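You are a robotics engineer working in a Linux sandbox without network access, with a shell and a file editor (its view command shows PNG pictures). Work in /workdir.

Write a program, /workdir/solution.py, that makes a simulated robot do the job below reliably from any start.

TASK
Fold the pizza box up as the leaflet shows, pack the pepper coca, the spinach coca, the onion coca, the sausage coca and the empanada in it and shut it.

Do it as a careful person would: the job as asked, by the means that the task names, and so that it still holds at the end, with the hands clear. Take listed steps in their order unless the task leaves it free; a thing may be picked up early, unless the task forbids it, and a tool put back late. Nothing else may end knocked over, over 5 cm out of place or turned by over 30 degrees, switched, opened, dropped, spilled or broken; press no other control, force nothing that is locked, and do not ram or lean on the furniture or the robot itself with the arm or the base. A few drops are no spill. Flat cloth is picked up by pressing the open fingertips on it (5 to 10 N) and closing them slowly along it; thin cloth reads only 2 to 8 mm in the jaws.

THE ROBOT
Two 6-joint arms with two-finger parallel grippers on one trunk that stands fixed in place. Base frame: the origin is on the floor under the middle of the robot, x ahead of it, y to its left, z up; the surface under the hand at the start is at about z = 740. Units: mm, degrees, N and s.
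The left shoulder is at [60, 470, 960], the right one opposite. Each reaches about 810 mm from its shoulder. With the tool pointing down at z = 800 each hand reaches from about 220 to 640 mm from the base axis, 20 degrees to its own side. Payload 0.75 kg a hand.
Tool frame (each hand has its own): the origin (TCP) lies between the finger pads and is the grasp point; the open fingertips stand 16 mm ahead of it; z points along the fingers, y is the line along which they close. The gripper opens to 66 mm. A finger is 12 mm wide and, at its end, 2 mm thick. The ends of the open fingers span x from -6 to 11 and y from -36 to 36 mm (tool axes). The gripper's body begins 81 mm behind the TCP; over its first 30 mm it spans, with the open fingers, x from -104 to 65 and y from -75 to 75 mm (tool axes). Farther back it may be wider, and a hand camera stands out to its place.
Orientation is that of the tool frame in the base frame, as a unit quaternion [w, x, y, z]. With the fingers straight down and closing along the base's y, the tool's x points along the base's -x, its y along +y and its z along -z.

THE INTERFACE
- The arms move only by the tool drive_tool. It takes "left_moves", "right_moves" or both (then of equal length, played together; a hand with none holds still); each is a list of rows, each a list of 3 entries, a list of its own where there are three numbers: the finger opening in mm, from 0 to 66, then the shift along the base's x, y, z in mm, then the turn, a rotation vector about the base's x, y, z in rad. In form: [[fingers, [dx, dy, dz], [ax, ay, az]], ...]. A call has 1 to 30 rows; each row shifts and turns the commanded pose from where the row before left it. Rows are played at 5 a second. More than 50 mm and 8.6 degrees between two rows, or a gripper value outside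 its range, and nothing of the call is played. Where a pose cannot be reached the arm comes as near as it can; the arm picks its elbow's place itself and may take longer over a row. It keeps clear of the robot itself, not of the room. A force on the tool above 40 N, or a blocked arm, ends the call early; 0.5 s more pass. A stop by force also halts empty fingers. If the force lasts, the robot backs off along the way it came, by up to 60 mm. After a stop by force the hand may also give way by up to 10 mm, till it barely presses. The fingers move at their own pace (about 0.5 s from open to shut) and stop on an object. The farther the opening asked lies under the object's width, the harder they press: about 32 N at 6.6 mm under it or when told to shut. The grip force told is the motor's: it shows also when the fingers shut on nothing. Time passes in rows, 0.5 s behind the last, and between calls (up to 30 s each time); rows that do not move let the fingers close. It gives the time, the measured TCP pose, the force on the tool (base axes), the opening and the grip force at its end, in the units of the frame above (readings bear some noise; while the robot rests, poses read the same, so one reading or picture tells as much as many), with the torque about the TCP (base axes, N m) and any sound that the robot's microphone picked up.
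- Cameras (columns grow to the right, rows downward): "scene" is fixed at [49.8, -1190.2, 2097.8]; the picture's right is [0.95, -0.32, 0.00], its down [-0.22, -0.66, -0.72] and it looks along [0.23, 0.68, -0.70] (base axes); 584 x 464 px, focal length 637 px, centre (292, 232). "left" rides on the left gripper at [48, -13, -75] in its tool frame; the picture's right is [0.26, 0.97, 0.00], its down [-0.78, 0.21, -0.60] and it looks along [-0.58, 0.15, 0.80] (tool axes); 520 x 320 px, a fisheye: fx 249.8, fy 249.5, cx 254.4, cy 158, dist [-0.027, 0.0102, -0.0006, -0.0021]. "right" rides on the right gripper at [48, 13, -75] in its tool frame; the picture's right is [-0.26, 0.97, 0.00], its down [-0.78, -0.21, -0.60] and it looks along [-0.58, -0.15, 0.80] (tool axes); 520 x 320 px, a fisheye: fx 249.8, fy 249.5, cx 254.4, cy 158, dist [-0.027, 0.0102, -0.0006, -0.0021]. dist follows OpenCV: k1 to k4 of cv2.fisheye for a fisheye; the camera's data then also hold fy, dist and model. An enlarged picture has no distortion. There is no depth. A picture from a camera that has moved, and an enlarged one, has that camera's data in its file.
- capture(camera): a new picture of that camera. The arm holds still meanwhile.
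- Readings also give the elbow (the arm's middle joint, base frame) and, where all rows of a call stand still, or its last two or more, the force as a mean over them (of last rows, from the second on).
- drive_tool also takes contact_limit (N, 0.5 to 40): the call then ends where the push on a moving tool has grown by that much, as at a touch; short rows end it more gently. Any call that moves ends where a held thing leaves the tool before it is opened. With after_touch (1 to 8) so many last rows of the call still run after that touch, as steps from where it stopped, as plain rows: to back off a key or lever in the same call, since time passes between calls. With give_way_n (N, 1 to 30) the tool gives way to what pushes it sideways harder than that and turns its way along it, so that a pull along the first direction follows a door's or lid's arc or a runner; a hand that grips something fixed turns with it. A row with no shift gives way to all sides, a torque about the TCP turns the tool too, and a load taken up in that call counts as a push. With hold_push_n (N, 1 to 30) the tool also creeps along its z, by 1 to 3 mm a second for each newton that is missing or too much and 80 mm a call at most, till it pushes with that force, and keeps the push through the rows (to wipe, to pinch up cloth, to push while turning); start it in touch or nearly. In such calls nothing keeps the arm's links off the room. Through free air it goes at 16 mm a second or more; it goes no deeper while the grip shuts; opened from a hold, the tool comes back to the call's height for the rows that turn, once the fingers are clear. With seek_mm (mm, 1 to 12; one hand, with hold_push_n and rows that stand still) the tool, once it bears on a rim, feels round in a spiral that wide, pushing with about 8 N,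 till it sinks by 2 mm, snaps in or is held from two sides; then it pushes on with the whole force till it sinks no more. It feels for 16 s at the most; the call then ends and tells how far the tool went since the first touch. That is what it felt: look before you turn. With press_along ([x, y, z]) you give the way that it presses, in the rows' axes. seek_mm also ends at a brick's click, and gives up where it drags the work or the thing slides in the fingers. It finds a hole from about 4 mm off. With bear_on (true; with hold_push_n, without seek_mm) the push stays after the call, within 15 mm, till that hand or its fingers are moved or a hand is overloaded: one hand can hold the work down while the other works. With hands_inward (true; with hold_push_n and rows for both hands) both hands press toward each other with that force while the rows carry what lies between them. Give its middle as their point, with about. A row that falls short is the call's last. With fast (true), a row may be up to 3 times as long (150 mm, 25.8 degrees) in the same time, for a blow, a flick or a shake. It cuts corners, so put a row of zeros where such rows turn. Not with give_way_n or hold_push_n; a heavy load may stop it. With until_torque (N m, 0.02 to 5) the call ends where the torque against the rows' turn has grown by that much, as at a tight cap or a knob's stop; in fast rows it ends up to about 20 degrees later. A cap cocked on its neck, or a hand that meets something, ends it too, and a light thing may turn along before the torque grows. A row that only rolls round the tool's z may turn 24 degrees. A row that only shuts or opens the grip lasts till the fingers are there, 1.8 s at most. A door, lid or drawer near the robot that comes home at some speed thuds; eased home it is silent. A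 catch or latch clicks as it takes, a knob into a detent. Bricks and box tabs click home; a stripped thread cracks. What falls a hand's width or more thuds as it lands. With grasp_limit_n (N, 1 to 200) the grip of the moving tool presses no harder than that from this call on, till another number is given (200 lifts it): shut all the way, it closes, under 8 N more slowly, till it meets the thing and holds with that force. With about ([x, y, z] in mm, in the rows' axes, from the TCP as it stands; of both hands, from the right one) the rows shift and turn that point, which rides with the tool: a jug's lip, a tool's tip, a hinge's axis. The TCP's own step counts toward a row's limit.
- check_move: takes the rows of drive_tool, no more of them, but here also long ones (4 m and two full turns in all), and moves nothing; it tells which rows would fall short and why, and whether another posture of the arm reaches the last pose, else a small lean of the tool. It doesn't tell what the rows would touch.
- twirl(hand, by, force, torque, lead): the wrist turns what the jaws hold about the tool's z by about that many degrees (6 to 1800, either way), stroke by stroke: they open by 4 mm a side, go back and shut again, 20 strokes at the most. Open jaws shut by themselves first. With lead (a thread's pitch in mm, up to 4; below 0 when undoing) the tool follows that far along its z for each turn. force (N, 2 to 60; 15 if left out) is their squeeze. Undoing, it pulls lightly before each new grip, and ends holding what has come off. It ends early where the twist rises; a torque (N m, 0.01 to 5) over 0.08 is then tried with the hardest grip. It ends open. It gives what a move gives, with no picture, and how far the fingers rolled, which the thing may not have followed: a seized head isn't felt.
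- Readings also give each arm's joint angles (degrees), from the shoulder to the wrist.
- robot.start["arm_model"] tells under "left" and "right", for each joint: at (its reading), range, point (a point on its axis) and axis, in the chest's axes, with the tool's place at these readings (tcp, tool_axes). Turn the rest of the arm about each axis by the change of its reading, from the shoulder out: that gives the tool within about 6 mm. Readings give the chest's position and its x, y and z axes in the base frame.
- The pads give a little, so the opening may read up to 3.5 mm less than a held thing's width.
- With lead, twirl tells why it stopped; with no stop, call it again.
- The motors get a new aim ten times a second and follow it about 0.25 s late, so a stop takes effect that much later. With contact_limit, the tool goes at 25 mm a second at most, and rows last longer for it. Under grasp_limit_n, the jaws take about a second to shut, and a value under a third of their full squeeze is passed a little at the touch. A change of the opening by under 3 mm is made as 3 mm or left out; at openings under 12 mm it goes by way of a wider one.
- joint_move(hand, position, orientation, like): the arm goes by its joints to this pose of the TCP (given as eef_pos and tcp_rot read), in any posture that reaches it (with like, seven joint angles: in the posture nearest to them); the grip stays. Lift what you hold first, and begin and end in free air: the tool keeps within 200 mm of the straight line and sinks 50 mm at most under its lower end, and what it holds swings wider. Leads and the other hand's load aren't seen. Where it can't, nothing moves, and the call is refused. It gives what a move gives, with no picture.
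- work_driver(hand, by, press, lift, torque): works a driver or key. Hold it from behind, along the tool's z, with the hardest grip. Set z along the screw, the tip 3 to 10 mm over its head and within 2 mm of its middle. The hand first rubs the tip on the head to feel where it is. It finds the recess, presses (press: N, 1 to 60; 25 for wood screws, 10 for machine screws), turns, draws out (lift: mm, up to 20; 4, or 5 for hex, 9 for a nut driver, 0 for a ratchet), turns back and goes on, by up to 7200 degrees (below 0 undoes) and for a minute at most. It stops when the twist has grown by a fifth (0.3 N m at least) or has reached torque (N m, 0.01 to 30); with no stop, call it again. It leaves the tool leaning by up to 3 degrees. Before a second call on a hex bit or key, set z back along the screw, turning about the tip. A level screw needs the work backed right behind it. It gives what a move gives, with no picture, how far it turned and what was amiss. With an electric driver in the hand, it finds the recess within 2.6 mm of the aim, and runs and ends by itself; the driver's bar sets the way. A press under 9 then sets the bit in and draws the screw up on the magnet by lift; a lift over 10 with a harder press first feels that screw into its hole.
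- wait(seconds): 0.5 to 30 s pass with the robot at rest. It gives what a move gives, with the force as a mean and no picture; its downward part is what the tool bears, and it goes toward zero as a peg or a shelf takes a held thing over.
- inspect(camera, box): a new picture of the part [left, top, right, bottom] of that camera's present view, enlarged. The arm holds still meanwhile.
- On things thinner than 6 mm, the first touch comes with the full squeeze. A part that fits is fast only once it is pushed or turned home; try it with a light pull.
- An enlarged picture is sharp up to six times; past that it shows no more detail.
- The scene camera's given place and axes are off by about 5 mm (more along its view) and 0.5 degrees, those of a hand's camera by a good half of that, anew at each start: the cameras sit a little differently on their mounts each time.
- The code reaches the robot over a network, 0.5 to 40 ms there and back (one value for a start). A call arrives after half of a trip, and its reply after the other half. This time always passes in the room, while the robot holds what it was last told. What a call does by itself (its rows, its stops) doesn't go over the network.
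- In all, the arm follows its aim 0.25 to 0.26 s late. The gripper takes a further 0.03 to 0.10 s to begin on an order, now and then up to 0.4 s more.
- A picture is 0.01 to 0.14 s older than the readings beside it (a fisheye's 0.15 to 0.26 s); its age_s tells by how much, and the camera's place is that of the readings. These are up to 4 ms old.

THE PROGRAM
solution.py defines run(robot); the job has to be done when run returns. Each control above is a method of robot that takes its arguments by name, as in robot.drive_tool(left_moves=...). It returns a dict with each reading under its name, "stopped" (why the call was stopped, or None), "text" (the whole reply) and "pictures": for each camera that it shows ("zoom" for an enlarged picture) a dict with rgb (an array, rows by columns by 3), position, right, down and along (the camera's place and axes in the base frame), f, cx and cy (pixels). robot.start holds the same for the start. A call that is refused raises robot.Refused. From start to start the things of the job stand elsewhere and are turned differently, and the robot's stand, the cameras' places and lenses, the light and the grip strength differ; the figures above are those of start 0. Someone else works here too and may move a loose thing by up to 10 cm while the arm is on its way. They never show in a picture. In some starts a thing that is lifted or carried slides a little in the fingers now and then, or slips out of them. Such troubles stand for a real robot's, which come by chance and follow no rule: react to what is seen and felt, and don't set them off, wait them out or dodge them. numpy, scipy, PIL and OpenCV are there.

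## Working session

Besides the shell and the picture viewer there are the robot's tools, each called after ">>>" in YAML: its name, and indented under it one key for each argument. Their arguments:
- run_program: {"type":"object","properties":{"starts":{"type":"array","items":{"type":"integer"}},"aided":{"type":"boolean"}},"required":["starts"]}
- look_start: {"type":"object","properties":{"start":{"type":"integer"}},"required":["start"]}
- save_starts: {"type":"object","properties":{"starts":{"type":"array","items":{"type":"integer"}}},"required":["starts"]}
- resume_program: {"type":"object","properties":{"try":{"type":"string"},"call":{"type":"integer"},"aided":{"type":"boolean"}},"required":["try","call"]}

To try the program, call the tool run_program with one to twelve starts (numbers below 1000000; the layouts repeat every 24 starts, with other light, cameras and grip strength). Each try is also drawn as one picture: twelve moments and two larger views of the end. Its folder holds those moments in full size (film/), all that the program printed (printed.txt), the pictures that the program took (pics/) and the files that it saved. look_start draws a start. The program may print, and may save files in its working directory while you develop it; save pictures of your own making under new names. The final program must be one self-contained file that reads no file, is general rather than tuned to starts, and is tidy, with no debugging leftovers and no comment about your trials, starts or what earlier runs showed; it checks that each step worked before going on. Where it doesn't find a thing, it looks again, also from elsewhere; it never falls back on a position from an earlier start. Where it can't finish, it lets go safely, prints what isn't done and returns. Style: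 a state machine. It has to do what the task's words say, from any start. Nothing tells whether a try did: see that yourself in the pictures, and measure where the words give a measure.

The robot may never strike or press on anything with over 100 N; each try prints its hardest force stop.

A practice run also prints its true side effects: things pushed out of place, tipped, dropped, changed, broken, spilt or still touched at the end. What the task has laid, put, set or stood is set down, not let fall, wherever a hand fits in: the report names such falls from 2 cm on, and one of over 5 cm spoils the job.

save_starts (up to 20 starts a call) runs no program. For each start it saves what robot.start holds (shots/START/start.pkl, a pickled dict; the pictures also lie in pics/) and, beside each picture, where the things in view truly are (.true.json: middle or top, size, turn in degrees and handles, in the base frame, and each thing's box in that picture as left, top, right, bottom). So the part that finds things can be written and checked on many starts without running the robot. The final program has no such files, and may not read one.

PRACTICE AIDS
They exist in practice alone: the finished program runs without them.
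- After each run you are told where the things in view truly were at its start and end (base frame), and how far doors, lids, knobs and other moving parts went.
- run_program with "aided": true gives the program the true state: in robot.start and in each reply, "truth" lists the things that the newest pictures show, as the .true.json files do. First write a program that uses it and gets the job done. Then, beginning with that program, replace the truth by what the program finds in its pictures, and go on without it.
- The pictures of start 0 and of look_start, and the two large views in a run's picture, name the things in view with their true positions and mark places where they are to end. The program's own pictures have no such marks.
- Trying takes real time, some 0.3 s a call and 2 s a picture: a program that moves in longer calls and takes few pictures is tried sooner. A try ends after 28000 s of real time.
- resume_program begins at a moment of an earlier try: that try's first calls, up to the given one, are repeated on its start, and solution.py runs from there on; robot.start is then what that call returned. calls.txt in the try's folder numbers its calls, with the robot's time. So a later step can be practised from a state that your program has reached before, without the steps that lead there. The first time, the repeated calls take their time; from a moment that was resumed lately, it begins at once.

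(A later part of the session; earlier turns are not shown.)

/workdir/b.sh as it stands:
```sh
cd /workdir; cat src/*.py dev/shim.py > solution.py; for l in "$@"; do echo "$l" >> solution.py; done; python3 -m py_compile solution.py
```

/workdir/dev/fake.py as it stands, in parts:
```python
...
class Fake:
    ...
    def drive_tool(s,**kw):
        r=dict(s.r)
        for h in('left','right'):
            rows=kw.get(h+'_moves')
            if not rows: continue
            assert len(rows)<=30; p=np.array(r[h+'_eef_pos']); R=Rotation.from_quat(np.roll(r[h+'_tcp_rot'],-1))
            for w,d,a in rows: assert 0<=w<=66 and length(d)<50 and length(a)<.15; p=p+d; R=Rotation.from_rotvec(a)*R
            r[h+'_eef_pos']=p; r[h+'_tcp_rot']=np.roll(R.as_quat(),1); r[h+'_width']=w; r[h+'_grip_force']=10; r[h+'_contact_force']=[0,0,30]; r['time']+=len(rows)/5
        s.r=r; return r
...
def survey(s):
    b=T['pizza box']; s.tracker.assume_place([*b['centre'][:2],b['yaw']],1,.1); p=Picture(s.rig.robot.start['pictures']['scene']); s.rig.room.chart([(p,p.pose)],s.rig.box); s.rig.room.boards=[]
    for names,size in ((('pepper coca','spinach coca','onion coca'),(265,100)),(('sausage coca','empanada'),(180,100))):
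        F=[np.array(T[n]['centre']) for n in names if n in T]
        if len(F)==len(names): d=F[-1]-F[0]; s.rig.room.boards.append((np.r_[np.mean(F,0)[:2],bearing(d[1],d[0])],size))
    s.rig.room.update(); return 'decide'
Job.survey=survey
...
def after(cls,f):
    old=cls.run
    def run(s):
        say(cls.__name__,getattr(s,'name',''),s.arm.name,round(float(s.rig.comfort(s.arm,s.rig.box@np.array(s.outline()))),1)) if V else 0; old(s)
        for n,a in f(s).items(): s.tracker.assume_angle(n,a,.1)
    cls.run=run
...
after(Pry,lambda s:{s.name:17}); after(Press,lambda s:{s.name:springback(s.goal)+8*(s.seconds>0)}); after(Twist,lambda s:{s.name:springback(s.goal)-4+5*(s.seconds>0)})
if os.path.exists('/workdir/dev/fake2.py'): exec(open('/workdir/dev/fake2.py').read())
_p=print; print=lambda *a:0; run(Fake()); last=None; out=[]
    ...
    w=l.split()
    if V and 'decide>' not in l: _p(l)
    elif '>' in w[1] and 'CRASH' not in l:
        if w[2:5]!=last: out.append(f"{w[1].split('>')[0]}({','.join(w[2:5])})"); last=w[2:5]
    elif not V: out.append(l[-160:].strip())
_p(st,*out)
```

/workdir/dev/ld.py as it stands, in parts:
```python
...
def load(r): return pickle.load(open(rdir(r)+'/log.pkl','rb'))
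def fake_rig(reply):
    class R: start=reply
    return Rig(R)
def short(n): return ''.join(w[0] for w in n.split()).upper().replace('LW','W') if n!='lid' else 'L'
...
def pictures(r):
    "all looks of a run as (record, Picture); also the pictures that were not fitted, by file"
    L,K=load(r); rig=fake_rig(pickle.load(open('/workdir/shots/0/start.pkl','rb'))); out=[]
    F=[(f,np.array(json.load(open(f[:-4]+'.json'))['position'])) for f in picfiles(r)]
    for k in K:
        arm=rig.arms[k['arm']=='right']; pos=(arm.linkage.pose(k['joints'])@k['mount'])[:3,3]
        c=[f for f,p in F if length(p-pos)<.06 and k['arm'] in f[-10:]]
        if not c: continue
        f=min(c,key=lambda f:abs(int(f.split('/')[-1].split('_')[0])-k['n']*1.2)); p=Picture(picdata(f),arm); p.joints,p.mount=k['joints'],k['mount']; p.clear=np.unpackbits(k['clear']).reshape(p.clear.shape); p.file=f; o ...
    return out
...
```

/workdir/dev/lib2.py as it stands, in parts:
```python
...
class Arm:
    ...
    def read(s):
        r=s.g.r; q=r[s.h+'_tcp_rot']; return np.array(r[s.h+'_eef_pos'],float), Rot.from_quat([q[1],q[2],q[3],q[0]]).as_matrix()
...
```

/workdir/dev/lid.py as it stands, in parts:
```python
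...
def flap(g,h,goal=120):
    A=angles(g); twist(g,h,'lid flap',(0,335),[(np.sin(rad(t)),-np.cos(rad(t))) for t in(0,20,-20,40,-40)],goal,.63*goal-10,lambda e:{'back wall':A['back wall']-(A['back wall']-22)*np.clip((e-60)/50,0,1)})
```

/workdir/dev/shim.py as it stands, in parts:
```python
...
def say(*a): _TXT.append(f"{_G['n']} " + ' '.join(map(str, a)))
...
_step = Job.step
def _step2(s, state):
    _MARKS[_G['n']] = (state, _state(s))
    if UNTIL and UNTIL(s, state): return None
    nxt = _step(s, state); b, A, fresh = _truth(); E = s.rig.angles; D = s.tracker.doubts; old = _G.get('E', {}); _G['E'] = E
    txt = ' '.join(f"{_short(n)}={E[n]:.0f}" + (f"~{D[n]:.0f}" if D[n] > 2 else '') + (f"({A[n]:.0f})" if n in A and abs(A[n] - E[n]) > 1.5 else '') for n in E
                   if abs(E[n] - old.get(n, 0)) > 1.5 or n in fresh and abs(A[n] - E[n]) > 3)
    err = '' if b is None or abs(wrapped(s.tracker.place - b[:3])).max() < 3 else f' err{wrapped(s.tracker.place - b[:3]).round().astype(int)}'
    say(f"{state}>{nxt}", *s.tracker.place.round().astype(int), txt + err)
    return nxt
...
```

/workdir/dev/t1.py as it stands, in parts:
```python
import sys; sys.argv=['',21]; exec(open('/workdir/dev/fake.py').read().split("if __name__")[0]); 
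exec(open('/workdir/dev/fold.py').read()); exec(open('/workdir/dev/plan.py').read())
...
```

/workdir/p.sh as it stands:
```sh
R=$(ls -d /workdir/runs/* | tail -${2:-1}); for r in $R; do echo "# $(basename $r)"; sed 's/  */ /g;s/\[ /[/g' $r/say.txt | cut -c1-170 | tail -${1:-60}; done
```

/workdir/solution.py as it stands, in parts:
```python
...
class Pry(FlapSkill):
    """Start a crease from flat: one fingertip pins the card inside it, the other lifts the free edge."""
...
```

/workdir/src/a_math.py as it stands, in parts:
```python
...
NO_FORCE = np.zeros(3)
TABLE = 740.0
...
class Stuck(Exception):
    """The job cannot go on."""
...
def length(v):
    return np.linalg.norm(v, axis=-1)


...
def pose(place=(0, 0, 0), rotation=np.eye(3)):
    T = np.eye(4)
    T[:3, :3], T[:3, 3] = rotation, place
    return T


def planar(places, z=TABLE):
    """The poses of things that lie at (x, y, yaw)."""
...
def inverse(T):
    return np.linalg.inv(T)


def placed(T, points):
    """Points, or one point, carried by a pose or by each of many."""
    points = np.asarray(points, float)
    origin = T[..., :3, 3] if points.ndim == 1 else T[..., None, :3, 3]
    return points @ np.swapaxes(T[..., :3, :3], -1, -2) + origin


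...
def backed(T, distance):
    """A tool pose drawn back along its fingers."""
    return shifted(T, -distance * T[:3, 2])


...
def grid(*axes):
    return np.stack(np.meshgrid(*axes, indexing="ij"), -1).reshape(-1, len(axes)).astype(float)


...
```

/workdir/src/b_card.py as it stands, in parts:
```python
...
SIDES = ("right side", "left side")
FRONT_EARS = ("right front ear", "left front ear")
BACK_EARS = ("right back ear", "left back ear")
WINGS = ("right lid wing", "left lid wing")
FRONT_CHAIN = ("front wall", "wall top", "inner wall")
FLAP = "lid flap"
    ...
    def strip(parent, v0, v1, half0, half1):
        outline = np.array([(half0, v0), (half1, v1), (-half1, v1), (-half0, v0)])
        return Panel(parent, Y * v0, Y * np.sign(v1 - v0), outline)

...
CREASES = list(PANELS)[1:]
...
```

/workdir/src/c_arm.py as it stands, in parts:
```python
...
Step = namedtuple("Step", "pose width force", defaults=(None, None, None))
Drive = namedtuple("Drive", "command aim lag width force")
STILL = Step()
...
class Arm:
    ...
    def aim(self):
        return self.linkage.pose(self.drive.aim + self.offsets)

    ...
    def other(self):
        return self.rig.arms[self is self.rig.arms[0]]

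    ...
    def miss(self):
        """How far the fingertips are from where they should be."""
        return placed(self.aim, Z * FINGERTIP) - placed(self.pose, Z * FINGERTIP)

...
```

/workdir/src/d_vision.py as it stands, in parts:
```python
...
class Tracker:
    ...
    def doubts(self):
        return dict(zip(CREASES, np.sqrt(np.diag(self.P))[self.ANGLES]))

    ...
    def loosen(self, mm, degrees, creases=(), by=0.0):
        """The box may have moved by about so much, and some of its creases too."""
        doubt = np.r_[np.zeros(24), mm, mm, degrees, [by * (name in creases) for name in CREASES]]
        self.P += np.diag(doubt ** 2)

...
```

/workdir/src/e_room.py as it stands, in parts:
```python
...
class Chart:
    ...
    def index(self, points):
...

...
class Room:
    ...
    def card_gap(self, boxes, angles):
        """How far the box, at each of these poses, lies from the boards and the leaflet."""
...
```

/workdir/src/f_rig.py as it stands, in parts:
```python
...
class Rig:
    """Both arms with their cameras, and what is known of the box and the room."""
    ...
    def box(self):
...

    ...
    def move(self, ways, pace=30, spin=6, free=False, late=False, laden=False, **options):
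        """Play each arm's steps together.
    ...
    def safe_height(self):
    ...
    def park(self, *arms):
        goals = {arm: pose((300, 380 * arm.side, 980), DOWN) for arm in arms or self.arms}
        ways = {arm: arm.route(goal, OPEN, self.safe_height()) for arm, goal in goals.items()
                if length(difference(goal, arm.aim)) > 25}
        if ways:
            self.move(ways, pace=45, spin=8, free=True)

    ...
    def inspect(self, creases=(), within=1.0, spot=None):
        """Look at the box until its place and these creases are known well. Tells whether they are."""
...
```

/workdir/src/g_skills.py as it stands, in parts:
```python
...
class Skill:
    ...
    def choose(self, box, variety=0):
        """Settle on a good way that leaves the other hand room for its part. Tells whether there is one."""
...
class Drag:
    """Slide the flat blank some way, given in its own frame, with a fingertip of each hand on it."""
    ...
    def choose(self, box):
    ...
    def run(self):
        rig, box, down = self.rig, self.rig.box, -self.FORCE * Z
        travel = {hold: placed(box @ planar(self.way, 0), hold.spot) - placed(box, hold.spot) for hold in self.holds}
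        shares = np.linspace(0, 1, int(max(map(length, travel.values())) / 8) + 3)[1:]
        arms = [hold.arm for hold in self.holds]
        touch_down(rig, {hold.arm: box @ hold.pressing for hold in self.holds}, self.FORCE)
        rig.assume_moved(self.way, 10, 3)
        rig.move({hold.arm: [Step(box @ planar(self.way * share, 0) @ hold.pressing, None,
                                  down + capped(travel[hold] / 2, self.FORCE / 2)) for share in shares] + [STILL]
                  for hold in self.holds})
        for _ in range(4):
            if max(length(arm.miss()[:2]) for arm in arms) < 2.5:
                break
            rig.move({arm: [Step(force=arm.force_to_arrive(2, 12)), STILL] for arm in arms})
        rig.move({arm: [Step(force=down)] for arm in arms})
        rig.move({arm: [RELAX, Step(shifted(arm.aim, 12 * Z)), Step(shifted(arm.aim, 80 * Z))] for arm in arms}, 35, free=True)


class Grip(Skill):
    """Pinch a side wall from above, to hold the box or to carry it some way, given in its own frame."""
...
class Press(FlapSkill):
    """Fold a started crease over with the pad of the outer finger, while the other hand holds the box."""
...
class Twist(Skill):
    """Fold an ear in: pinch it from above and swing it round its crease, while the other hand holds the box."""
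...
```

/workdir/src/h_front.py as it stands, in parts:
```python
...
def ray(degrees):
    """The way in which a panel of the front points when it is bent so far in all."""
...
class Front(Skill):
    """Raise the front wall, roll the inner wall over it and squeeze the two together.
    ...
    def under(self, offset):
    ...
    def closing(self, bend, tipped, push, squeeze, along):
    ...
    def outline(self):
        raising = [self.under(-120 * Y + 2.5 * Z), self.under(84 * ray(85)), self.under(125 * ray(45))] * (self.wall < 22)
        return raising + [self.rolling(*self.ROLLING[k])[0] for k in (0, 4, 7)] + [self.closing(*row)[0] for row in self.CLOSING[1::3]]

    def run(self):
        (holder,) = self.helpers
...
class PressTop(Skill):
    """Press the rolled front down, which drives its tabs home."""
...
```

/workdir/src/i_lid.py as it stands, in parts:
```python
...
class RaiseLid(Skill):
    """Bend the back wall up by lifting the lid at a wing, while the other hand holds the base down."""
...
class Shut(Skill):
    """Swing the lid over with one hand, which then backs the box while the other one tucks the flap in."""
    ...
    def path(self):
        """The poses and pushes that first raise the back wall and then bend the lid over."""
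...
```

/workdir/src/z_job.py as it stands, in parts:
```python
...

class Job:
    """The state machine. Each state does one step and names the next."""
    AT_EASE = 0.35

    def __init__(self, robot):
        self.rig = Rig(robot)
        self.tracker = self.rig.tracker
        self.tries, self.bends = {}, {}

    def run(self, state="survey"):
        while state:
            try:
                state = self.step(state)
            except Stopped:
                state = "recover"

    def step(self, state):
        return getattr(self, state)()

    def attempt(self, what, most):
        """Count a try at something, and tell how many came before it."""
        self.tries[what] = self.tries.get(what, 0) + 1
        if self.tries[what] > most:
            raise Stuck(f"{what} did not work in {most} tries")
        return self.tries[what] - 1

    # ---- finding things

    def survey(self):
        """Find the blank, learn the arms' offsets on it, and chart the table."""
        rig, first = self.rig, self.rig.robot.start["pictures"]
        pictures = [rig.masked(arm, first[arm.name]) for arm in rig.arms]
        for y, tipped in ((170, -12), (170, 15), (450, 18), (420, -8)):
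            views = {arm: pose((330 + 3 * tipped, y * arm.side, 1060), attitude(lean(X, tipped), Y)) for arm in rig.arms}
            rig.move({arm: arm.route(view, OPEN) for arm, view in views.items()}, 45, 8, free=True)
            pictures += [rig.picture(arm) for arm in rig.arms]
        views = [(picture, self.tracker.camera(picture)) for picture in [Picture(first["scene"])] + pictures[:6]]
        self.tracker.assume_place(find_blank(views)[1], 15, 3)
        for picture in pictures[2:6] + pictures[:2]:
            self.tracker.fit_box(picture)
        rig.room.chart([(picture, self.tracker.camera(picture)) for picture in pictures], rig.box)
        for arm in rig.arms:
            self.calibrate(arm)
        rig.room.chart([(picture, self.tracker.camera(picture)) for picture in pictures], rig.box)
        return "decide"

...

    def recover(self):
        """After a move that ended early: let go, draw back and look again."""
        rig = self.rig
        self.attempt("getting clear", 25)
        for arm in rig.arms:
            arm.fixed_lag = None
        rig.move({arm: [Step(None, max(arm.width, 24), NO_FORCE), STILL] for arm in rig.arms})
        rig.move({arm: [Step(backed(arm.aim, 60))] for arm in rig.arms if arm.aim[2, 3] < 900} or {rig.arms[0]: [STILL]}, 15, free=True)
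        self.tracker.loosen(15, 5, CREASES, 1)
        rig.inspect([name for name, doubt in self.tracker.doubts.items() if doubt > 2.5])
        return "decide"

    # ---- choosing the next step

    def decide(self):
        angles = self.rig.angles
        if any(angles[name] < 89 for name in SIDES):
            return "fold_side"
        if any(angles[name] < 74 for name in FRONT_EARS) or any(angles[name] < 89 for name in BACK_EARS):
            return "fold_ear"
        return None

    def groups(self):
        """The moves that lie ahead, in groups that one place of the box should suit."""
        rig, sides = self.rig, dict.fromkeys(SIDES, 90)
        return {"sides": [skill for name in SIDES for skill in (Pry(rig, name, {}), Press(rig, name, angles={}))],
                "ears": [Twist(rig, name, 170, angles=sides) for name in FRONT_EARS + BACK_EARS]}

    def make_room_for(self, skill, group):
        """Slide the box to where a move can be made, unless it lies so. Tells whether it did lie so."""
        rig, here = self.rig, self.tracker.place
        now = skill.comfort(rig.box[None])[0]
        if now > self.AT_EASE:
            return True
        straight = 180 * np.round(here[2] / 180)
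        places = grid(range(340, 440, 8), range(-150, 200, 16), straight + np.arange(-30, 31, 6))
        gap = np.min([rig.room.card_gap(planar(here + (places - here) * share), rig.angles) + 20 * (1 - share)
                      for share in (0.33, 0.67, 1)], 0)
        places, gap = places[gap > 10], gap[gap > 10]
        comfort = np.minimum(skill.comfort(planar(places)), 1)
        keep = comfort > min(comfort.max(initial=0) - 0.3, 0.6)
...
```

```bash
cd /workdir && python3 - <<'E'
s=open('src/z_job.py').read()
head=s[:s.index('class Job:')]
survey=s[s.index('    # ---- finding things'):s.index('    def recover(self):')].replace('return "decide"','return "fold_sides"')
new=head+'''class Job:
    """The state machine. Each state looks at what is done, does one step and names the next state."""
    AT_EASE = 0.35

    def __init__(self, robot):
        self.rig = Rig(robot)
        self.tracker = self.rig.tracker
        self.tries, self.bends = {}, {}
        self.interrupted = None

    def run(self, state="survey"):
        while state:
            try:
                state = self.step(state)
            except Stopped:
                self.interrupted = self.interrupted if state == "recover" else state
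                state = "recover"

    def step(self, state):
        return getattr(self, state)()

    def attempt(self, what, most):
        """Count a try at something, and tell how many came before it."""
        self.tries[what] = self.tries.get(what, 0) + 1
        if self.tries[what] > most:
            raise Stuck(f"{what} did not work in {most} tries")
        return self.tries[what] - 1

'''+survey+'''    def recover(self):
        """After a move that ended early: let go, draw back and look again."""
        rig = self.rig
        self.attempt("getting clear", 25)
        for arm in rig.arms:
            arm.fixed_lag = None
        low = [arm for arm in rig.arms if arm.aim[2, 3] < rig.safe_height() - 10]
        if low:
            rig.move({arm: [Step(None, max(arm.width, 24), NO_FORCE), STILL] for arm in low})
            rig.move({arm: [Step(backed(arm.aim, 60))] for arm in low}, 15, free=True)
        self.tracker.loosen(15, 5, CREASES, 1)
        self.check()
        return self.interrupted

    def check(self, within=1.5):
        """Look at the box, and above all at the creases that have been moved."""
        return self.rig.inspect([name for name, doubt in self.tracker.doubts.items() if doubt > 2.5], within)

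    # ---- finding a place to work

    def ahead(self, group):
        """The moves of a group, which one place of the box should suit, and those of the next group."""
        rig, sides = self.rig, dict.fromkeys(SIDES, 90)
        tray = {**dict.fromkeys(SIDES + FRONT_EARS + BACK_EARS + FRONT_CHAIN, 90)}
        creased = {**tray, **dict.fromkeys(WINGS, 95), FLAP: 60}
        groups = {"sides": [skill for name in SIDES for skill in (Pry(rig, name, {}), Press(rig, name, angles={}))],
                  "ears": [Twist(rig, name, 170, angles=sides) for name in FRONT_EARS + BACK_EARS],
                  "front": [Front(rig, sides), PressTop(rig)],
                  "wings": [skill for name in WINGS + (FLAP,) for skill in (Pry(rig, name, tray), Press(rig, name, angles=tray))],
                  "lid": [RaiseLid(rig, creased)],
                  "shut": [Shut(rig, {**creased, "back wall": 25})]}
        return list(groups.values())[list(groups).index(group):][:2]

    def perform(self, skill, group, what, most):
        """Make a move, or first bring the box to where it can be made. Tells whether it was made."""
        rig = self.rig
        variety = self.tries.get(what, 0) // 2
        possible = skill.choose(rig.box, variety)
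        now = skill.comfort(rig.box[None])[0] if possible else 0
        if now < self.AT_EASE:
            if self.move_box_for(skill, group, now):
                return False
            if not skill.choose(rig.box, variety):
                raise Stuck(f"there is no place for {what}")
        self.attempt(what, most)
        rig.park(*([skill.arm.other] if not skill.helpers else []))
        skill.run()
        return True

    def move_box_for(self, skill, group, now):
        """Bring the box to a better place for a move and for those that follow. Tells whether there is one."""
        rig, here = self.rig, self.tracker.place
        places = grid(range(330, 450, 10), range(-260, 261, 20), 180 * np.round(here[2] / 180) + np.arange(-30, 31, 7.5))
        gap = np.min([rig.room.card_gap(planar(here + (places - here) * share), rig.angles) + 20 * (1 - share)
                      for share in (0.33, 0.67, 1)], 0)
        places, gap = places[gap > 10], gap[gap > 10]
        comfort = np.minimum(skill.comfort(planar(places)), 1)
        keep = np.flatnonzero(comfort > max(min(comfort.max(initial=0) - 0.3, 0.6), now + 0.15))
        keep = keep[::len(keep) // 250 + 1]
        places, merit = places[keep], (3 * comfort + np.minimum(gap, 30) / 30)[keep]
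        for weight, skills in zip((1, 0.3), self.ahead(group)):
            merit += weight * sum(np.clip(other.comfort(planar(places)), 0, 1) for other in skills)
        merit -= length((places - here) * [1, 1, 3]) / 300
        for place in places[np.argsort(-merit)[:12]]:
            if skill.choose(planar(place)) and self.move_box(place):
                return True
        return False

    def move_box(self, place):
        """Bring the box to a place, or some of the way there. Tells whether the hands could."""
        rig = self.rig
        way = np.r_[placed(inverse(rig.box), np.r_[place[:2], TABLE])[:2], place[2] - self.tracker.place[2]]
        for share in (1, 0.6, 0.3):
            for mover in (Grip(rig, (40, 0, 60), way * share), Drag(rig, way * share)):
                if mover.choose(rig.box):
                    self.attempt("moving the box", 25)
                    rig.park(*([mover.arm.other] if isinstance(mover, Grip) else []))
                    mover.run()
                    self.check()
                    return True
        return False

    # ---- folding

    def bend_for(self, name, rest, first):
        """How far to bend a crease so that it comes to rest at an angle, learning from the last try."""
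        last, now = self.bends.get(name), self.rig.angles[name]
        return first if last is None else last + (rest - now) / 0.63 * (abs(rest - now) < 15)

    def fold_flaps(self, names, group, least, rest, first_bend, seconds):
        """One step in folding the sides, the wings or the flap. Tells whether they all stand far enough."""
        rig, angles = self.rig, self.rig.angles
        todo = [name for name in names if angles[name] < least]
        if not todo:
            return True
        name = min(todo, key=lambda name: angles[name] > 7)
        if angles[name] < 7:
            if self.perform(Pry(rig, name), group, f"lifting the {name}", 10):
                self.check(2)
        else:
            press = Press(rig, name, self.bend_for(name, rest, first_bend), seconds)
            if self.perform(press, group, f"folding the {name}", 7):
                self.bends[name] = press.goal
                self.check(1)
        return False

    def fold_sides(self):
        return "fold_ears" if self.fold_flaps(SIDES, "sides", 89, 92.5, 150, 45) else "fold_sides"

    def fold_ears(self):
        angles = self.rig.angles
        todo = [name for name in FRONT_EARS + BACK_EARS if angles[name] < (74 if name in FRONT_EARS else 89)]
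        if not todo:
            return "fold_front"
        name = todo[0]
        rest, first, seconds = (82, 155, 0) if name in FRONT_EARS else (95, 168, 30)
        twist = Twist(self.rig, name, min(self.bend_for(name, rest, first), 180), seconds)
        if self.perform(twist, "ears", f"folding the {name}", 6):
            self.bends[name] = twist.goal
            self.check()
        return "fold_ears"

    def front_is_rolled(self):
        wall, top, inner = (self.rig.angles[name] for name in FRONT_CHAIN)
        return wall > 84 and top + inner > 165

    def fold_front(self):
        if self.front_is_rolled():
            return "lock_front"
        if self.perform(Front(self.rig), "front", "rolling the front", 5):
            self.check(2)
        return "fold_front"

    def lock_front(self):
        if not self.perform(PressTop(self.rig), "front", "pressing the tabs home", 4):
            return "lock_front"
        self.tracker.loosen(2, 1, FRONT_CHAIN, 3)
        self.check(3)
        return "fold_wings" if self.front_is_rolled() else "fold_front"

    def fold_wings(self):
        return "fold_flap" if self.fold_flaps(WINGS, "wings", 92, 97, 156, 45) else "fold_wings"

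    def fold_flap(self):
        return "raise_lid" if self.fold_flaps([FLAP], "wings", 53, 60, 108, 0) else "fold_flap"

    def raise_lid(self):
        if self.rig.angles["back wall"] > 15:
            return "shut"
        if self.perform(RaiseLid(self.rig), "lid", "raising the lid", 4):
            self.check()
        return "raise_lid"

    def shut(self):
        angles = self.rig.angles
        if angles["back wall"] > 80 and angles["back wall"] + angles["lid"] > 176:
            return None
        if self.perform(Shut(self.rig), "shut", "shutting the lid", 5):
            self.check()
        return "shut"


def run(robot):
    Job(robot).run()
'''
open('src/z_job.py','w').write(new)
s=open('src/f_rig.py').read()
s=s.replace("for arm in arms or self.arms}","for arm in arms}")
open('src/f_rig.py','w').write(s)
s=open('dev/fake.py').read()
s=s.replace("return 'decide'","return 'fold_sides'").replace("r[h+'_width']=w;","r[h+'_width']=max(w,3);")
s=s.replace("if os.path.exists(","""after(Front,lambda s:{'front wall':90,'wall top':80,'inner wall':99}); after(PressTop,lambda s:{}); after(RaiseLid,lambda s:{}); after(Grip,lambda s:{}); after(Shut,lambda s:{'back wall':89,'lid':92})
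if os.path.exists(""")
s=s.replace("    if V and 'decide>' not in l: _p(l)\n    elif '>' in w[1] and 'CRASH' not in l:","    if V: _p(l)\n    elif '>' in w[1] and 'CRASH' not in l:").replace("out.append(l[-160:].strip())","out.append(l.strip().split('\\n')[-1][-100:])").replace("w[1].split('>')[0]}","w[1].split('>')[0].replace('fold_','')}")
open('dev/fake.py','w').write(s)
s=open('dev/shim.py').read()
s=s.replace("    nxt = _step(s, state); b, A,","    try: nxt = _step(s, state)\n    except Stopped as e: say('EXC', state, str(e)[:60]); raise\n    b, A,")
open('dev/shim.py','w').write(s)
E
sh b.sh; time python3 dev/fake.py 21 v | cut -c1-150
```

```text
0 survey>fold_sides 376 18 171 
1 Pry right side left 1.5
14 fold_sides>fold_sides 376 18 171 RS=17
14 Pry left side right 1.4
26 fold_sides>fold_sides 376 18 171 LS=17
26 Press right side left 0.8
41 fold_sides>fold_sides 376 18 171 RS=92
41 Press left side right 1.2
57 fold_sides>fold_sides 376 18 171 LS=92
57 fold_sides>fold_ears 376 18 171 
57 Twist right front ear left 3.3
70 fold_ears>fold_ears 376 18 171 RFE=83
70 Twist left front ear left 1.6
85 fold_ears>fold_ears 376 18 171 LFE=83
85 Twist right back ear right 0.5
99 fold_ears>fold_ears 376 18 171 RBE=96
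99 Twist left back ear right 1.6
115 fold_ears>fold_ears 376 18 171 LBE=96
115 fold_ears>fold_front 376 18 171 
115 CRASH Traceback (most recent call last):
  File "<string>", line 2203, in run
  File "<string>", line 1916, in run
  File "<string>", line 2185, in _step2
  File "<string>", line 1922, in step
  File "<string>", line 2090, in fold_front
  File "<string>", line 1998, in perform
  File "<string>", line 1192, in choose
  File "<string>", line 1178, in ranked
  File "<string>", line 1156, in ratings
    val = self.func(instance)
  File "<string>", line 1150, in table
  File "<string>", line 1639, in outline
TypeError: can't multiply sequence by non-int of type 'numpy.bool'

115 end real 4s cpu 5s sim 209s
21
real	0m5.675s
user	0m4.705s
sys	0m0.435s
```

```bash
cd /workdir && python3 - <<'E'
s=open('src/h_front.py').read()
s=s.replace('''        raising = [self.under(-120 * Y + 2.5 * Z), self.under(84 * ray(85)), self.under(125 * ray(45))] * (self.wall < 22)
        return raising + [self.rolling(*self.ROLLING[k])[0] for k in (0, 4, 7)] + [self.closing(*row)[0] for row in self.CLOSING[1::3]]
''','''        raising = [self.under(-120 * Y + 2.5 * Z), self.under(84 * ray(85)), self.under(125 * ray(45))]
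        rolling = [self.rolling(*self.ROLLING[k])[0] for k in (0, 4, 7)] + [self.closing(*row)[0] for row in self.CLOSING[1::3]]
        return raising + rolling if self.wall < 22 else rolling
''')
open('src/h_front.py','w').write(s)
E
sh b.sh; time python3 dev/fake.py 21 v | cut -c1-150 | tail -n +18
```

```text
115 fold_ears>fold_ears 376 18 171 LBE=96
115 fold_ears>fold_front 376 18 171 
116 Grip right side left 1.6
124 fold_front>fold_front 340 -20 188 
124 Front  left 1.0
145 fold_front>fold_front 340 -20 188 FW=90 WT=80 IW=99
145 fold_front>lock_front 340 -20 188 
146 PressTop  left 4.3
152 lock_front>fold_wings 340 -20 188 
153 Pry right lid wing right 2.0
166 fold_wings>fold_wings 340 -20 188 RW=17
166 Pry left lid wing right 0.4
179 fold_wings>fold_wings 340 -20 188 LW=17
180 Grip right side left 1.6
187 fold_wings>fold_wings 390 80 180 
187 Press right lid wing right 1.4
202 fold_wings>fold_wings 390 80 180 RW=96
202 Press left lid wing right 2.0
217 fold_wings>fold_wings 390 80 180 LW=96
217 fold_wings>fold_flap 390 80 180 
218 Pry lid flap right 2.5
232 fold_flap>fold_flap 390 80 180 LF=17
232 Press lid flap right 2.3
245 fold_flap>fold_flap 390 80 180 LF=58
245 fold_flap>raise_lid 390 80 180 
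245 RaiseLid right lid wing right 1.7
260 raise_lid>raise_lid 390 80 180 BW=24
260 raise_lid>shut 390 80 180 
260 Shut  right 1.7
293 shut>shut 390 80 180 BW=89 L=92 LF=70
293 shut>None 390 80 180 
293 end real 9s cpu 10s sim 519s
21
real	0m10.201s
user	0m9.445s
sys	0m0.620s
```

>>> run_program:
  starts: [21]
  aided: true

```text
start 21: the program ran to its end; ended at 606 s after 252 calls; force stops 1, the hardest at 40 N; side effects: none; picture: runs/081_start21/film.png
truly, at the start (base frame, mm): pizza box middle [376.0, 18.0, 741.0], turned 171.0 degrees; pepper coca middle [400.0, 286.0, 760.0], turned -65.0 degrees; pizza box inside top [376.0, 17.0, 743.0], turned 171.0 degrees; spinach coca middle [473.0, 328.0, 760.0], turned -66.0 degrees; onion coca middle [547.0, 371.0, 760.0], turned -56.0 degrees; sausage coca middle [445.0, -457.0, 760.0], turned 99.0 degrees; empanada middle [361.0, -470.0, 760.0], turned 102.0 degrees; pizza box back wall middle [359.0, -98.0, 741.0], turned to -0.0 degrees (shut 90.0, open 0.0); pizza box lid middle [342.0, -208.0, 741.0], turned to 0.0 degrees (shut 90.0, open 0.0); pizza box right back ear middle [233.0, -78.0, 741.0], turned to 0.0 degrees (shut 90.0, open 0.0); pizza box right lid wing middle [226.0, -194.0, 741.0], turned to 0.0 degrees (shut 90.0, open 0.0); pizza box right front ear middle [268.0, 153.0, 741.0], turned to -0.0 degrees (shut 90.0, open 0.0); pizza box left back ear middle [485.0, -116.0, 741.0], turned to 0.0 degrees (shut 90.0, open 0.0); pizza box left lid wing middle [458.0, -229.0, 741.0], turned to 0.0 degrees (shut 90.0, open 0.0); pizza box front wall middle [394.0, 134.0, 741.0], turned to -0.0 degrees (shut 90.0, open 0.0); pizza box wall top middle [398.0, 163.0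, 741.0], turned to -0.0 degrees (shut 90.0, open 0.0)
truly, at the end (base frame, mm): pizza box middle [377.0, 17.0, 741.0], turned 162.0 degrees; pepper coca middle [387.0, 316.0, 760.0], turned -73.0 degrees; pizza box inside top [376.0, 16.0, 743.0], turned 162.0 degrees; spinach coca middle [465.0, 348.0, 760.0], turned -74.0 degrees; onion coca middle [544.0, 379.0, 760.0], turned -65.0 degrees; sausage coca middle [445.0, -457.0, 760.0], turned 99.0 degrees; empanada middle [361.0, -470.0, 760.0], turned 102.0 degrees; pizza box left back ear middle [452.0, -125.0, 767.0], turned to -30.0 degrees (shut 90.0, open 0.0); pizza box back wall middle [341.0, -95.0, 742.0], turned to 0.0 degrees (shut 90.0, open 0.0); pizza box left side middle [473.0, -13.0, 767.0], turned to 91.8 degrees (shut 90.0, open 0.0); pizza box right back ear middle [236.0, -59.0, 767.0], turned to -18.0 degrees (shut 90.0, open 0.0); pizza box lid middle [307.0, -201.0, 742.0], turned to -0.1 degrees (shut 90.0, open 0.0); pizza box left lid wing middle [418.0, -240.0, 742.0], turned to 0.5 degrees (shut 90.0, open 0.0); pizza box right side middle [279.0, 48.0, 767.0], turned to 88.6 degrees (shut 90.0, open 0.0); pizza box right lid wing middle [195.0, -169.0, 742.0], turned to 0.2 degrees (shut 90.0, open 0.0); pizza box left front ear middle [521.0, 91.0, 767.0], turned to -30.0 degrees (shut 90.0, open 0.0)
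truly, parts that move: pizza box back wall turns from 90 (shut) to 0 (open) degrees: -0 at the start, -0.1 to 0.3 on the way, 0 at the end; pizza box lid turns from 90 (shut) to 0 (open) degrees: 0 at the start, -0.3 to 0.1 on the way, -0.1 at the end; pizza box right back ear turns from 90 (shut) to 0 (open) degrees: 0 at the start, -35.5 to 0.4 on the way, -18 at the end; pizza box right lid wing turns from 90 (shut) to 0 (open) degrees: 0 at the start, 0 to 0.2 on the way, 0.2 at the end; pizza box right front ear turns from 90 (shut) to 0 (open) degrees: -0 at the start, -35.6 to 0.1 on the way, -18 at the end; pizza box left back ear turns from 90 (shut) to 0 (open) degrees: 0 at the start, -55.5 to 0.8 on the way, -30 at the end; pizza box left lid wing turns from 90 (shut) to 0 (open) degrees: 0 at the start, 0 to 0.6 on the way, 0.5 at the end; pizza box front wall turns from 90 (shut) to 0 (open) degrees: -0 at the start, -0 to 1 on the way, 0.1 at the end
```

```bash
cd /workdir; sh p.sh 90
```

```text
# 081_start21
26 survey>fold_sides 375 13 171 err[-1 -5 0]
44 fold_sides>fold_sides 390 7 169 RS=3(0) err[-4 -4 0]
65 fold_sides>fold_sides 409 -1 165 RS=9 err[-3 -4 -1]
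67 SHORT fly:1054<fly<sight right hand out of reach, approached as far as the arm can row 10 (row 10: the arm is stretched; short by 6.0 mm and 2.0 degrees)
76 STOP stopped in row 2 (right hand): the force on the tool passed its limit at 40 N (the reading
76 EXC fold_sides stopped in row 2 (right hand): the force on the tool passed 
79 SHORT fly:1054<inspect<check right hand out of reach, approached as far as the arm can row 4 (row 4: the arm is stretched; short by 9.0 mm and 0.0 degrees)
82 recover>fold_sides 408 -1 165 LFE=2 err[4 0 0]
104 NOFIT 104 look:1081<inspect<check
106 fold_sides>fold_sides 374 -4 152 LS=5(8)
130 fold_sides>fold_sides 338 4 144 LS=11
150 NOFIT 150 look:1081<inspect<check
161 NOFIT 161 look:1081<inspect<check
161 fold_sides>fold_sides 363 -5 135 RS=36 RBE=-2
174 fold_sides>fold_sides 366 37 153 
189 fold_sides>fold_sides 375 23 163 
204 fold_sides>fold_sides 374 19 165 
223 SHORT park:1061<inspect<check right hand out of reach, approached as far as the arm can row 4 (row 4: the arm is stretched; short by 9.0 mm and 0.0 degrees)
225 fold_sides>fold_sides 380 19 163 RS=89 RFE=-18 RBE=-19
252 fold_sides>fold_sides 378 16 162 LS=92 LFE=-29 LBE=-30
252 CRASH _step(s, state)
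 ~~~~~^^^^^^^^^^
 File "solution.py", line 1923, in step
 return getattr(self, state)()
 ~~~~~~~~~~~~~~~~~~~~^^
 File "solution.py", line 2069, in fold_sides
 return "fold_ears" if self.fold_flaps(SIDES, "sides", 89, 92.5, 150, 45) else "fold_sides"
 ~~~~~~~~~~~~~~~^^^^^^^^^^^^^^^^^^^^^^^^^^^^^^^^^^^
 File "solution.py", line 2063, in fold_flaps
 if self.perform(press, group, f"folding the {name}", 7):
 ~~~~~~~~~~~~^^^^^^^^^^^^^^^^^^^^^^^^^^^^^^^^^^^^^^^^
 File "solution.py", line 2005, in perform
 raise Stuck(f"there is no place for {what}")
<run_path>.Stuck: there is no place for folding the right side

252 end real 940s cpu 65s sim 606s
```

```bash
cd /workdir && cat > dev/tr.py <<'E'
"trace of calls: python3 dev/tr.py run from to [crease shorts]"
exec(open('/workdir/dev/ld.py').read())
L,K=load(sys.argv[1]); a,b=int(sys.argv[2]),int(sys.argv[3]); names=sys.argv[4].split(',') if len(sys.argv)>4 else []
rig=fake_rig(pickle.load(open('/workdir/shots/0/start.pkl','rb'))); last={}
for l in L:
    if not a<=l['n']<=b: continue
    box,A,fresh=l['truth']; r=l['r']; out=[l['n'],l['where'].split('<')[0][:16],f"t{r['time']:.0f}"]
    if box is not None: out.append('box %.0f %.0f %.0f'%tuple(box[:3])+(f' /{box[3]:.0f}' if box[3]>1 else ''))
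    out+= [f"{short(n)}={v:.0f}" for n,v in A.items() if short(n) in names and n in fresh]
    rig.reply=r; rig.tracker.x=l['x']
    for arm in rig.arms:
        if arm.name in l.get('drive',{}) and l['drive'][arm.name][4].any() or arm.name in l.get('drive',{}) and arm.pose[2,3]<830:
            arm.drive=Drive(*l['drive'][arm.name]); Rb=rig.box[:3,:3]; p=placed(inverse(rig.box)@arm.pose,[2.5,0,16])
            out.append(f"|{arm.name[0]} {p.round().astype(int)} miss{(Rb.T@arm.miss()).round().astype(int)} ff{(Rb.T@arm.drive.force).round().astype(int)} F{(Rb.T@arm.felt).round().astype(int)} w{arm.width:.0f} G{r[arm.name+'_grip_force']:.0f}")
    print(' '.join(' '.join(map(str,out)).split()).replace('[ ','['))
E
python3 dev/tr.py 081 130 161 RS,RFE; python3 dev/tr.py 081 205 252 RS,LS,RFE,LFE | grep -v 'fly\|park\|picture'
```

```text
205 touch_down:1285 t430 box 373 20 165 RS=35 LFE=-0 LS=13
206 touch_down:1285 t431 box 373 20 165 RS=35 LFE=-0 LS=13 |r [-50 50 29] miss[0 0 0] ff[0 0 0] F[-2 -2 2] w0 G17
207 touch_down:1286 t432 box 373 20 165 RS=35 LFE=-0 LS=13 |r [-49 50 10] miss[0 0 0] ff[0 0 0] F[0 1 2] w0 G17
208 touch_down:1287 t434 box 373 19 165 RS=35 LFE=-0 LS=13 |r [-49 54 1] miss[-1 -4 3] ff[0 0 -20] F[-1 -7 22] w0 G17Traceback (most recent call last):
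  File "/workdir/dev/tr.py", line 7, in <module>
    box,A,fresh=l['truth']; r=l['r']; out=[l['n'],l['where'].split('<')[0][:16],f"t{r['time']:.0f}"]
                                                                                    ~^^^^^^^^
KeyError: 'time'
Traceback (most recent call last):
  File "/workdir/dev/tr.py", line 7, in <module>
    box,A,fresh=l['truth']; r=l['r']; out=[l['n'],l['where'].split('<')[0][:16],f"t{r['time']:.0f}"]
                                                                                    ~^^^^^^^^
KeyError: 'time'
```

View /workdir/runs/081_start21/film.png

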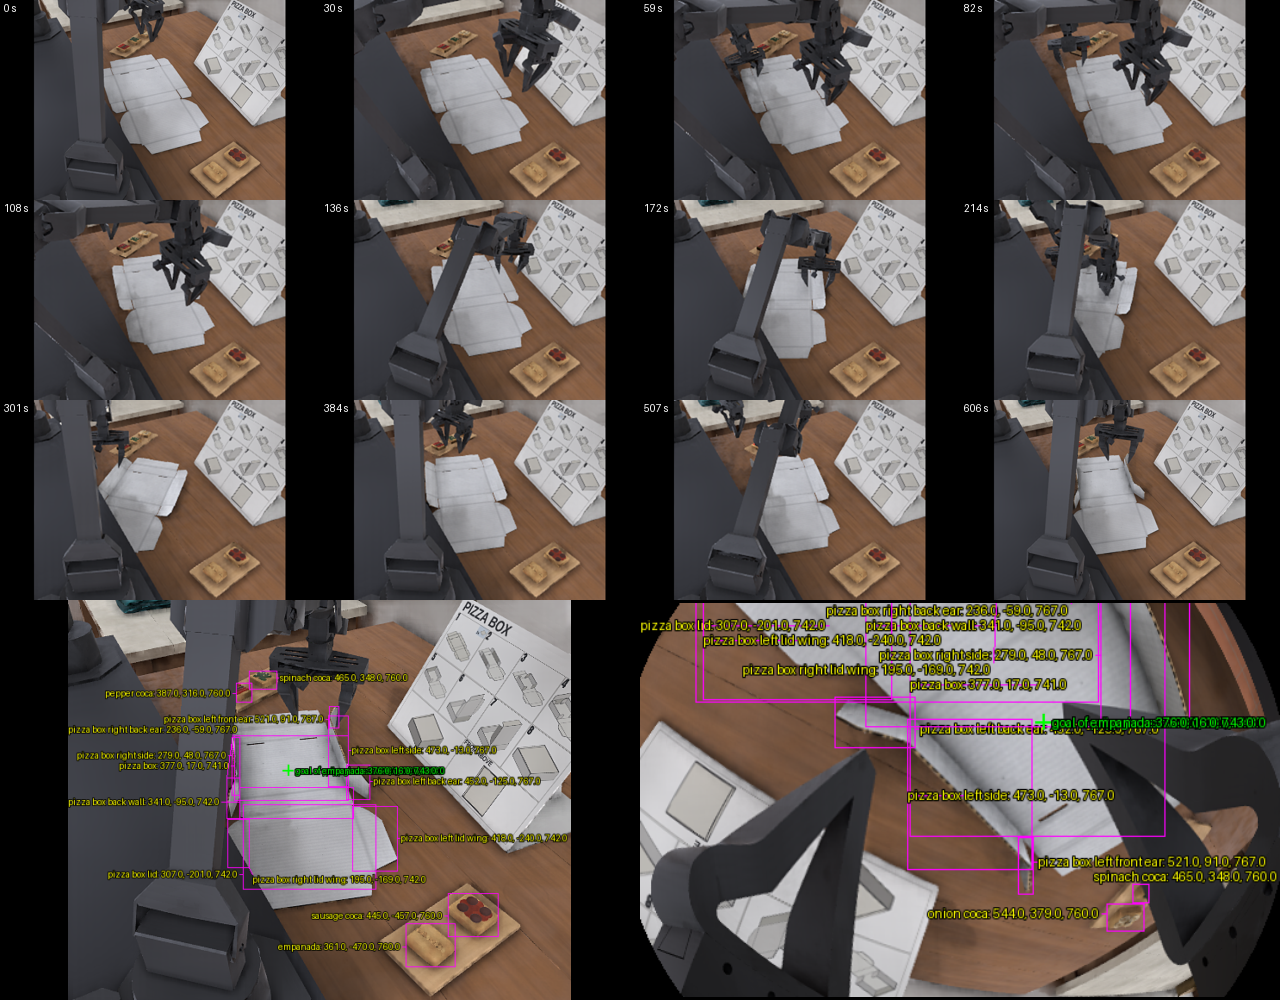

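```bash
cd /workdir && sed -i "s/^    if not a<=l\['n'\]<=b: continue/    if not a<=l['n']<=b or 'time' not in l['r'] or l['where'][:3] in ('fly','par','tou'): continue/" dev/tr.py; python3 dev/tr.py 081 130 161 RS,RFE; python3 dev/tr.py 081 205 252 RS,LS,RFE,LFE
```

```text
136 hover:1242 t211 box 336 5 144 RFE=-0 RS=9 |l [129 -74 23] miss[0 0 0] ff[0 0 0] F[-2 1 3] w60 G0
137 hover:1242 t212 box 336 5 144 RFE=-0 RS=9 |l [128 -74 5] miss[0 0 0] ff[0 0 0] F[2 -1 3] w60 G0
138 t214 box 336 5 144 RFE=-0 RS=9 |l [121 -75 6] miss[1 2 -1] ff[-3 0 0] F[8 -4 3] w61 G2
139 t219 box 364 -12 135 RFE=-0 RS=66 |l [46 -80 17] miss[-8 7 9] ff[-2 0 -4] F[15 -5 6] w62 G4
140 t220 box 364 -12 135 RFE=-0 RS=66 |l [47 -81 18] miss[-7 8 12] ff[-2 0 -4] F[3 -1 -6] w61 G2
141 t221 box 364 -12 135 RFE=-0 RS=66 |l [47 -81 18] miss[-6 8 14] ff[-2 0 -4] F[-2 0 -7] w61 G2
142 t222 box 364 -12 135 RFE=-0 RS=66 |l [49 -80 20] miss[-5 7 13] ff[-2 0 -4] F[-6 1 -7] w61 G2
143 wait:1047 t253 box 365 -12 135 RFE=-0 RS=65
144 wait:1047 t268 box 365 -12 135 RFE=-0 RS=65
145 t270 box 365 -12 135 RFE=-0 RS=36 |l [80 -74 40] miss[-1 1 5] ff[0 0 0] F[-7 2 -3] w60 G0
146 t272 box 365 -11 135 RFE=-0 RS=36
147 lift_off:1248 t274 box 362 -5 135 RFE=-0 RS=36
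211 hover:1242 t440 box 373 19 165 RFE=-0 RS=35 LS=13 |l [121 -74 42] miss[0 0 0] ff[0 0 0] F[-1 1 2] w60 G0
212 hover:1242 t441 box 373 19 165 RFE=-0 RS=35 LS=13 |l [119 -74 44] miss[0 0 0] ff[0 0 0] F[1 -1 -1] w60 G0
213 hover:1242 t442 box 373 19 165 RFE=-0 RS=35 LS=13 |l [122 -74 23] miss[0 0 0] ff[0 0 0] F[1 -1 2] w60 G0
214 hover:1242 t443 box 373 19 165 RFE=-0 RS=35 LS=13 |l [120 -72 22] miss[0 0 0] ff[0 0 0] F[4 -4 2] w60 G0
215 hover:1242 t444 box 373 19 165 RFE=-0 RS=35 LS=13 |l [119 -73 23] miss[0 0 0] ff[0 0 0] F[-4 4 -4] w60 G0
216 t445 box 373 19 165 RFE=-0 RS=43 LS=13 |l [107 -75 25] miss[6 2 -2] ff[-3 0 0] F[6 -3 2] w60 G1
217 t450 box 377 20 163 RFE=-19 RS=144 LS=13 |l [35 -78 29] miss[3 5 -3] ff[-2 0 -4] F[11 -8 16] w61 G3
218 wait:1047 t480 box 377 18 163 RFE=-35 RS=148 LS=13
219 wait:1047 t496 box 378 18 163 RFE=-36 RS=148 LS=13
220 t498 box 378 18 163 RFE=-18 RS=89 LS=13 |l [76 -73 44] miss[2 0 1] ff[0 0 0] F[-5 5 -2] w60 G0
221 t500 box 378 18 163 RFE=-18 RS=89 LS=13
222 lift_off:1248 t502 box 378 18 163 RFE=-18 RS=89 LS=13
232 hover:1242 t526 box 378 18 163 RFE=-18 RS=89 LS=13 |r [-129 57 24] miss[0 0 0] ff[0 0 0] F[5 8 1] w60 G0
233 hover:1242 t527 box 378 18 163 RFE=-18 RS=89 LS=13 |r [-128 55 24] miss[0 0 0] ff[0 0 0] F[-6 -8 -2] w60 G0
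234 hover:1242 t528 box 378 18 163 RFE=-18 RS=89 LS=13 |r [-127 57 24] miss[0 0 0] ff[0 0 0] F[-5 -8 -2] w60 G0
235 hover:1242 t529 box 378 18 163 RFE=-18 RS=89 LS=13 |r [-128 58 9] miss[0 0 0] ff[0 0 0] F[0 -2 3] w60 G0
236 hover:1242 t530 box 378 18 163 RFE=-18 RS=89 LS=13 |r [-126 59 4] miss[0 0 0] ff[0 0 0] F[7 8 2] w60 G0
237 hover:1242 t530 box 378 18 163 RFE=-18 RS=89 LS=13 |r [-129 55 6] miss[0 0 0] ff[0 0 0] F[5 7 3] w60 G0
238 t532 box 378 18 163 RFE=-18 RS=89 LS=16 |r [-120 54 5] miss[-1 3 0] ff[3 0 0] F[-10 -10 -2] w61 G3
239 t537 box 377 18 163 RFE=-18 RS=89 LFE=-12 LS=141 |r [-38 52 33] miss[-1 5 -6] ff[2 0 -4] F[-5 -4 10] w60 G1
240 t538 box 377 18 163 RFE=-18 RS=89 LFE=-17 LS=143 |r [-37 52 32] miss[0 5 -8] ff[2 0 -4] F[-4 -2 13] w60 G1
241 t539 box 377 18 163 RFE=-18 RS=89 LFE=-24 LS=145 |r [-36 52 30] miss[0 5 -8] ff[2 0 -4] F[-4 -3 13] w60 G1
242 t540 box 377 18 163 RFE=-18 RS=89 LFE=-26 LS=146 |r [-36 52 30] miss[0 5 -9] ff[2 0 -4] F[-3 -4 12] w60 G0
243 wait:1047 t571 box 377 17 163 RFE=-18 RS=89 LS=152
244 wait:1047 t586 box 376 17 162 RFE=-18 RS=89 LS=154
245 t588 box 376 17 162 RFE=-18 RS=89 LS=92 |r [-78 58 45] miss[0 -1 0] ff[0 0 0] F[5 8 2] w60 G0
246 t590 box 376 17 162 RFE=-18 RS=89 LS=92
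247 lift_off:1248 t592 box 377 17 162 RFE=-18 RS=89 LS=92
```

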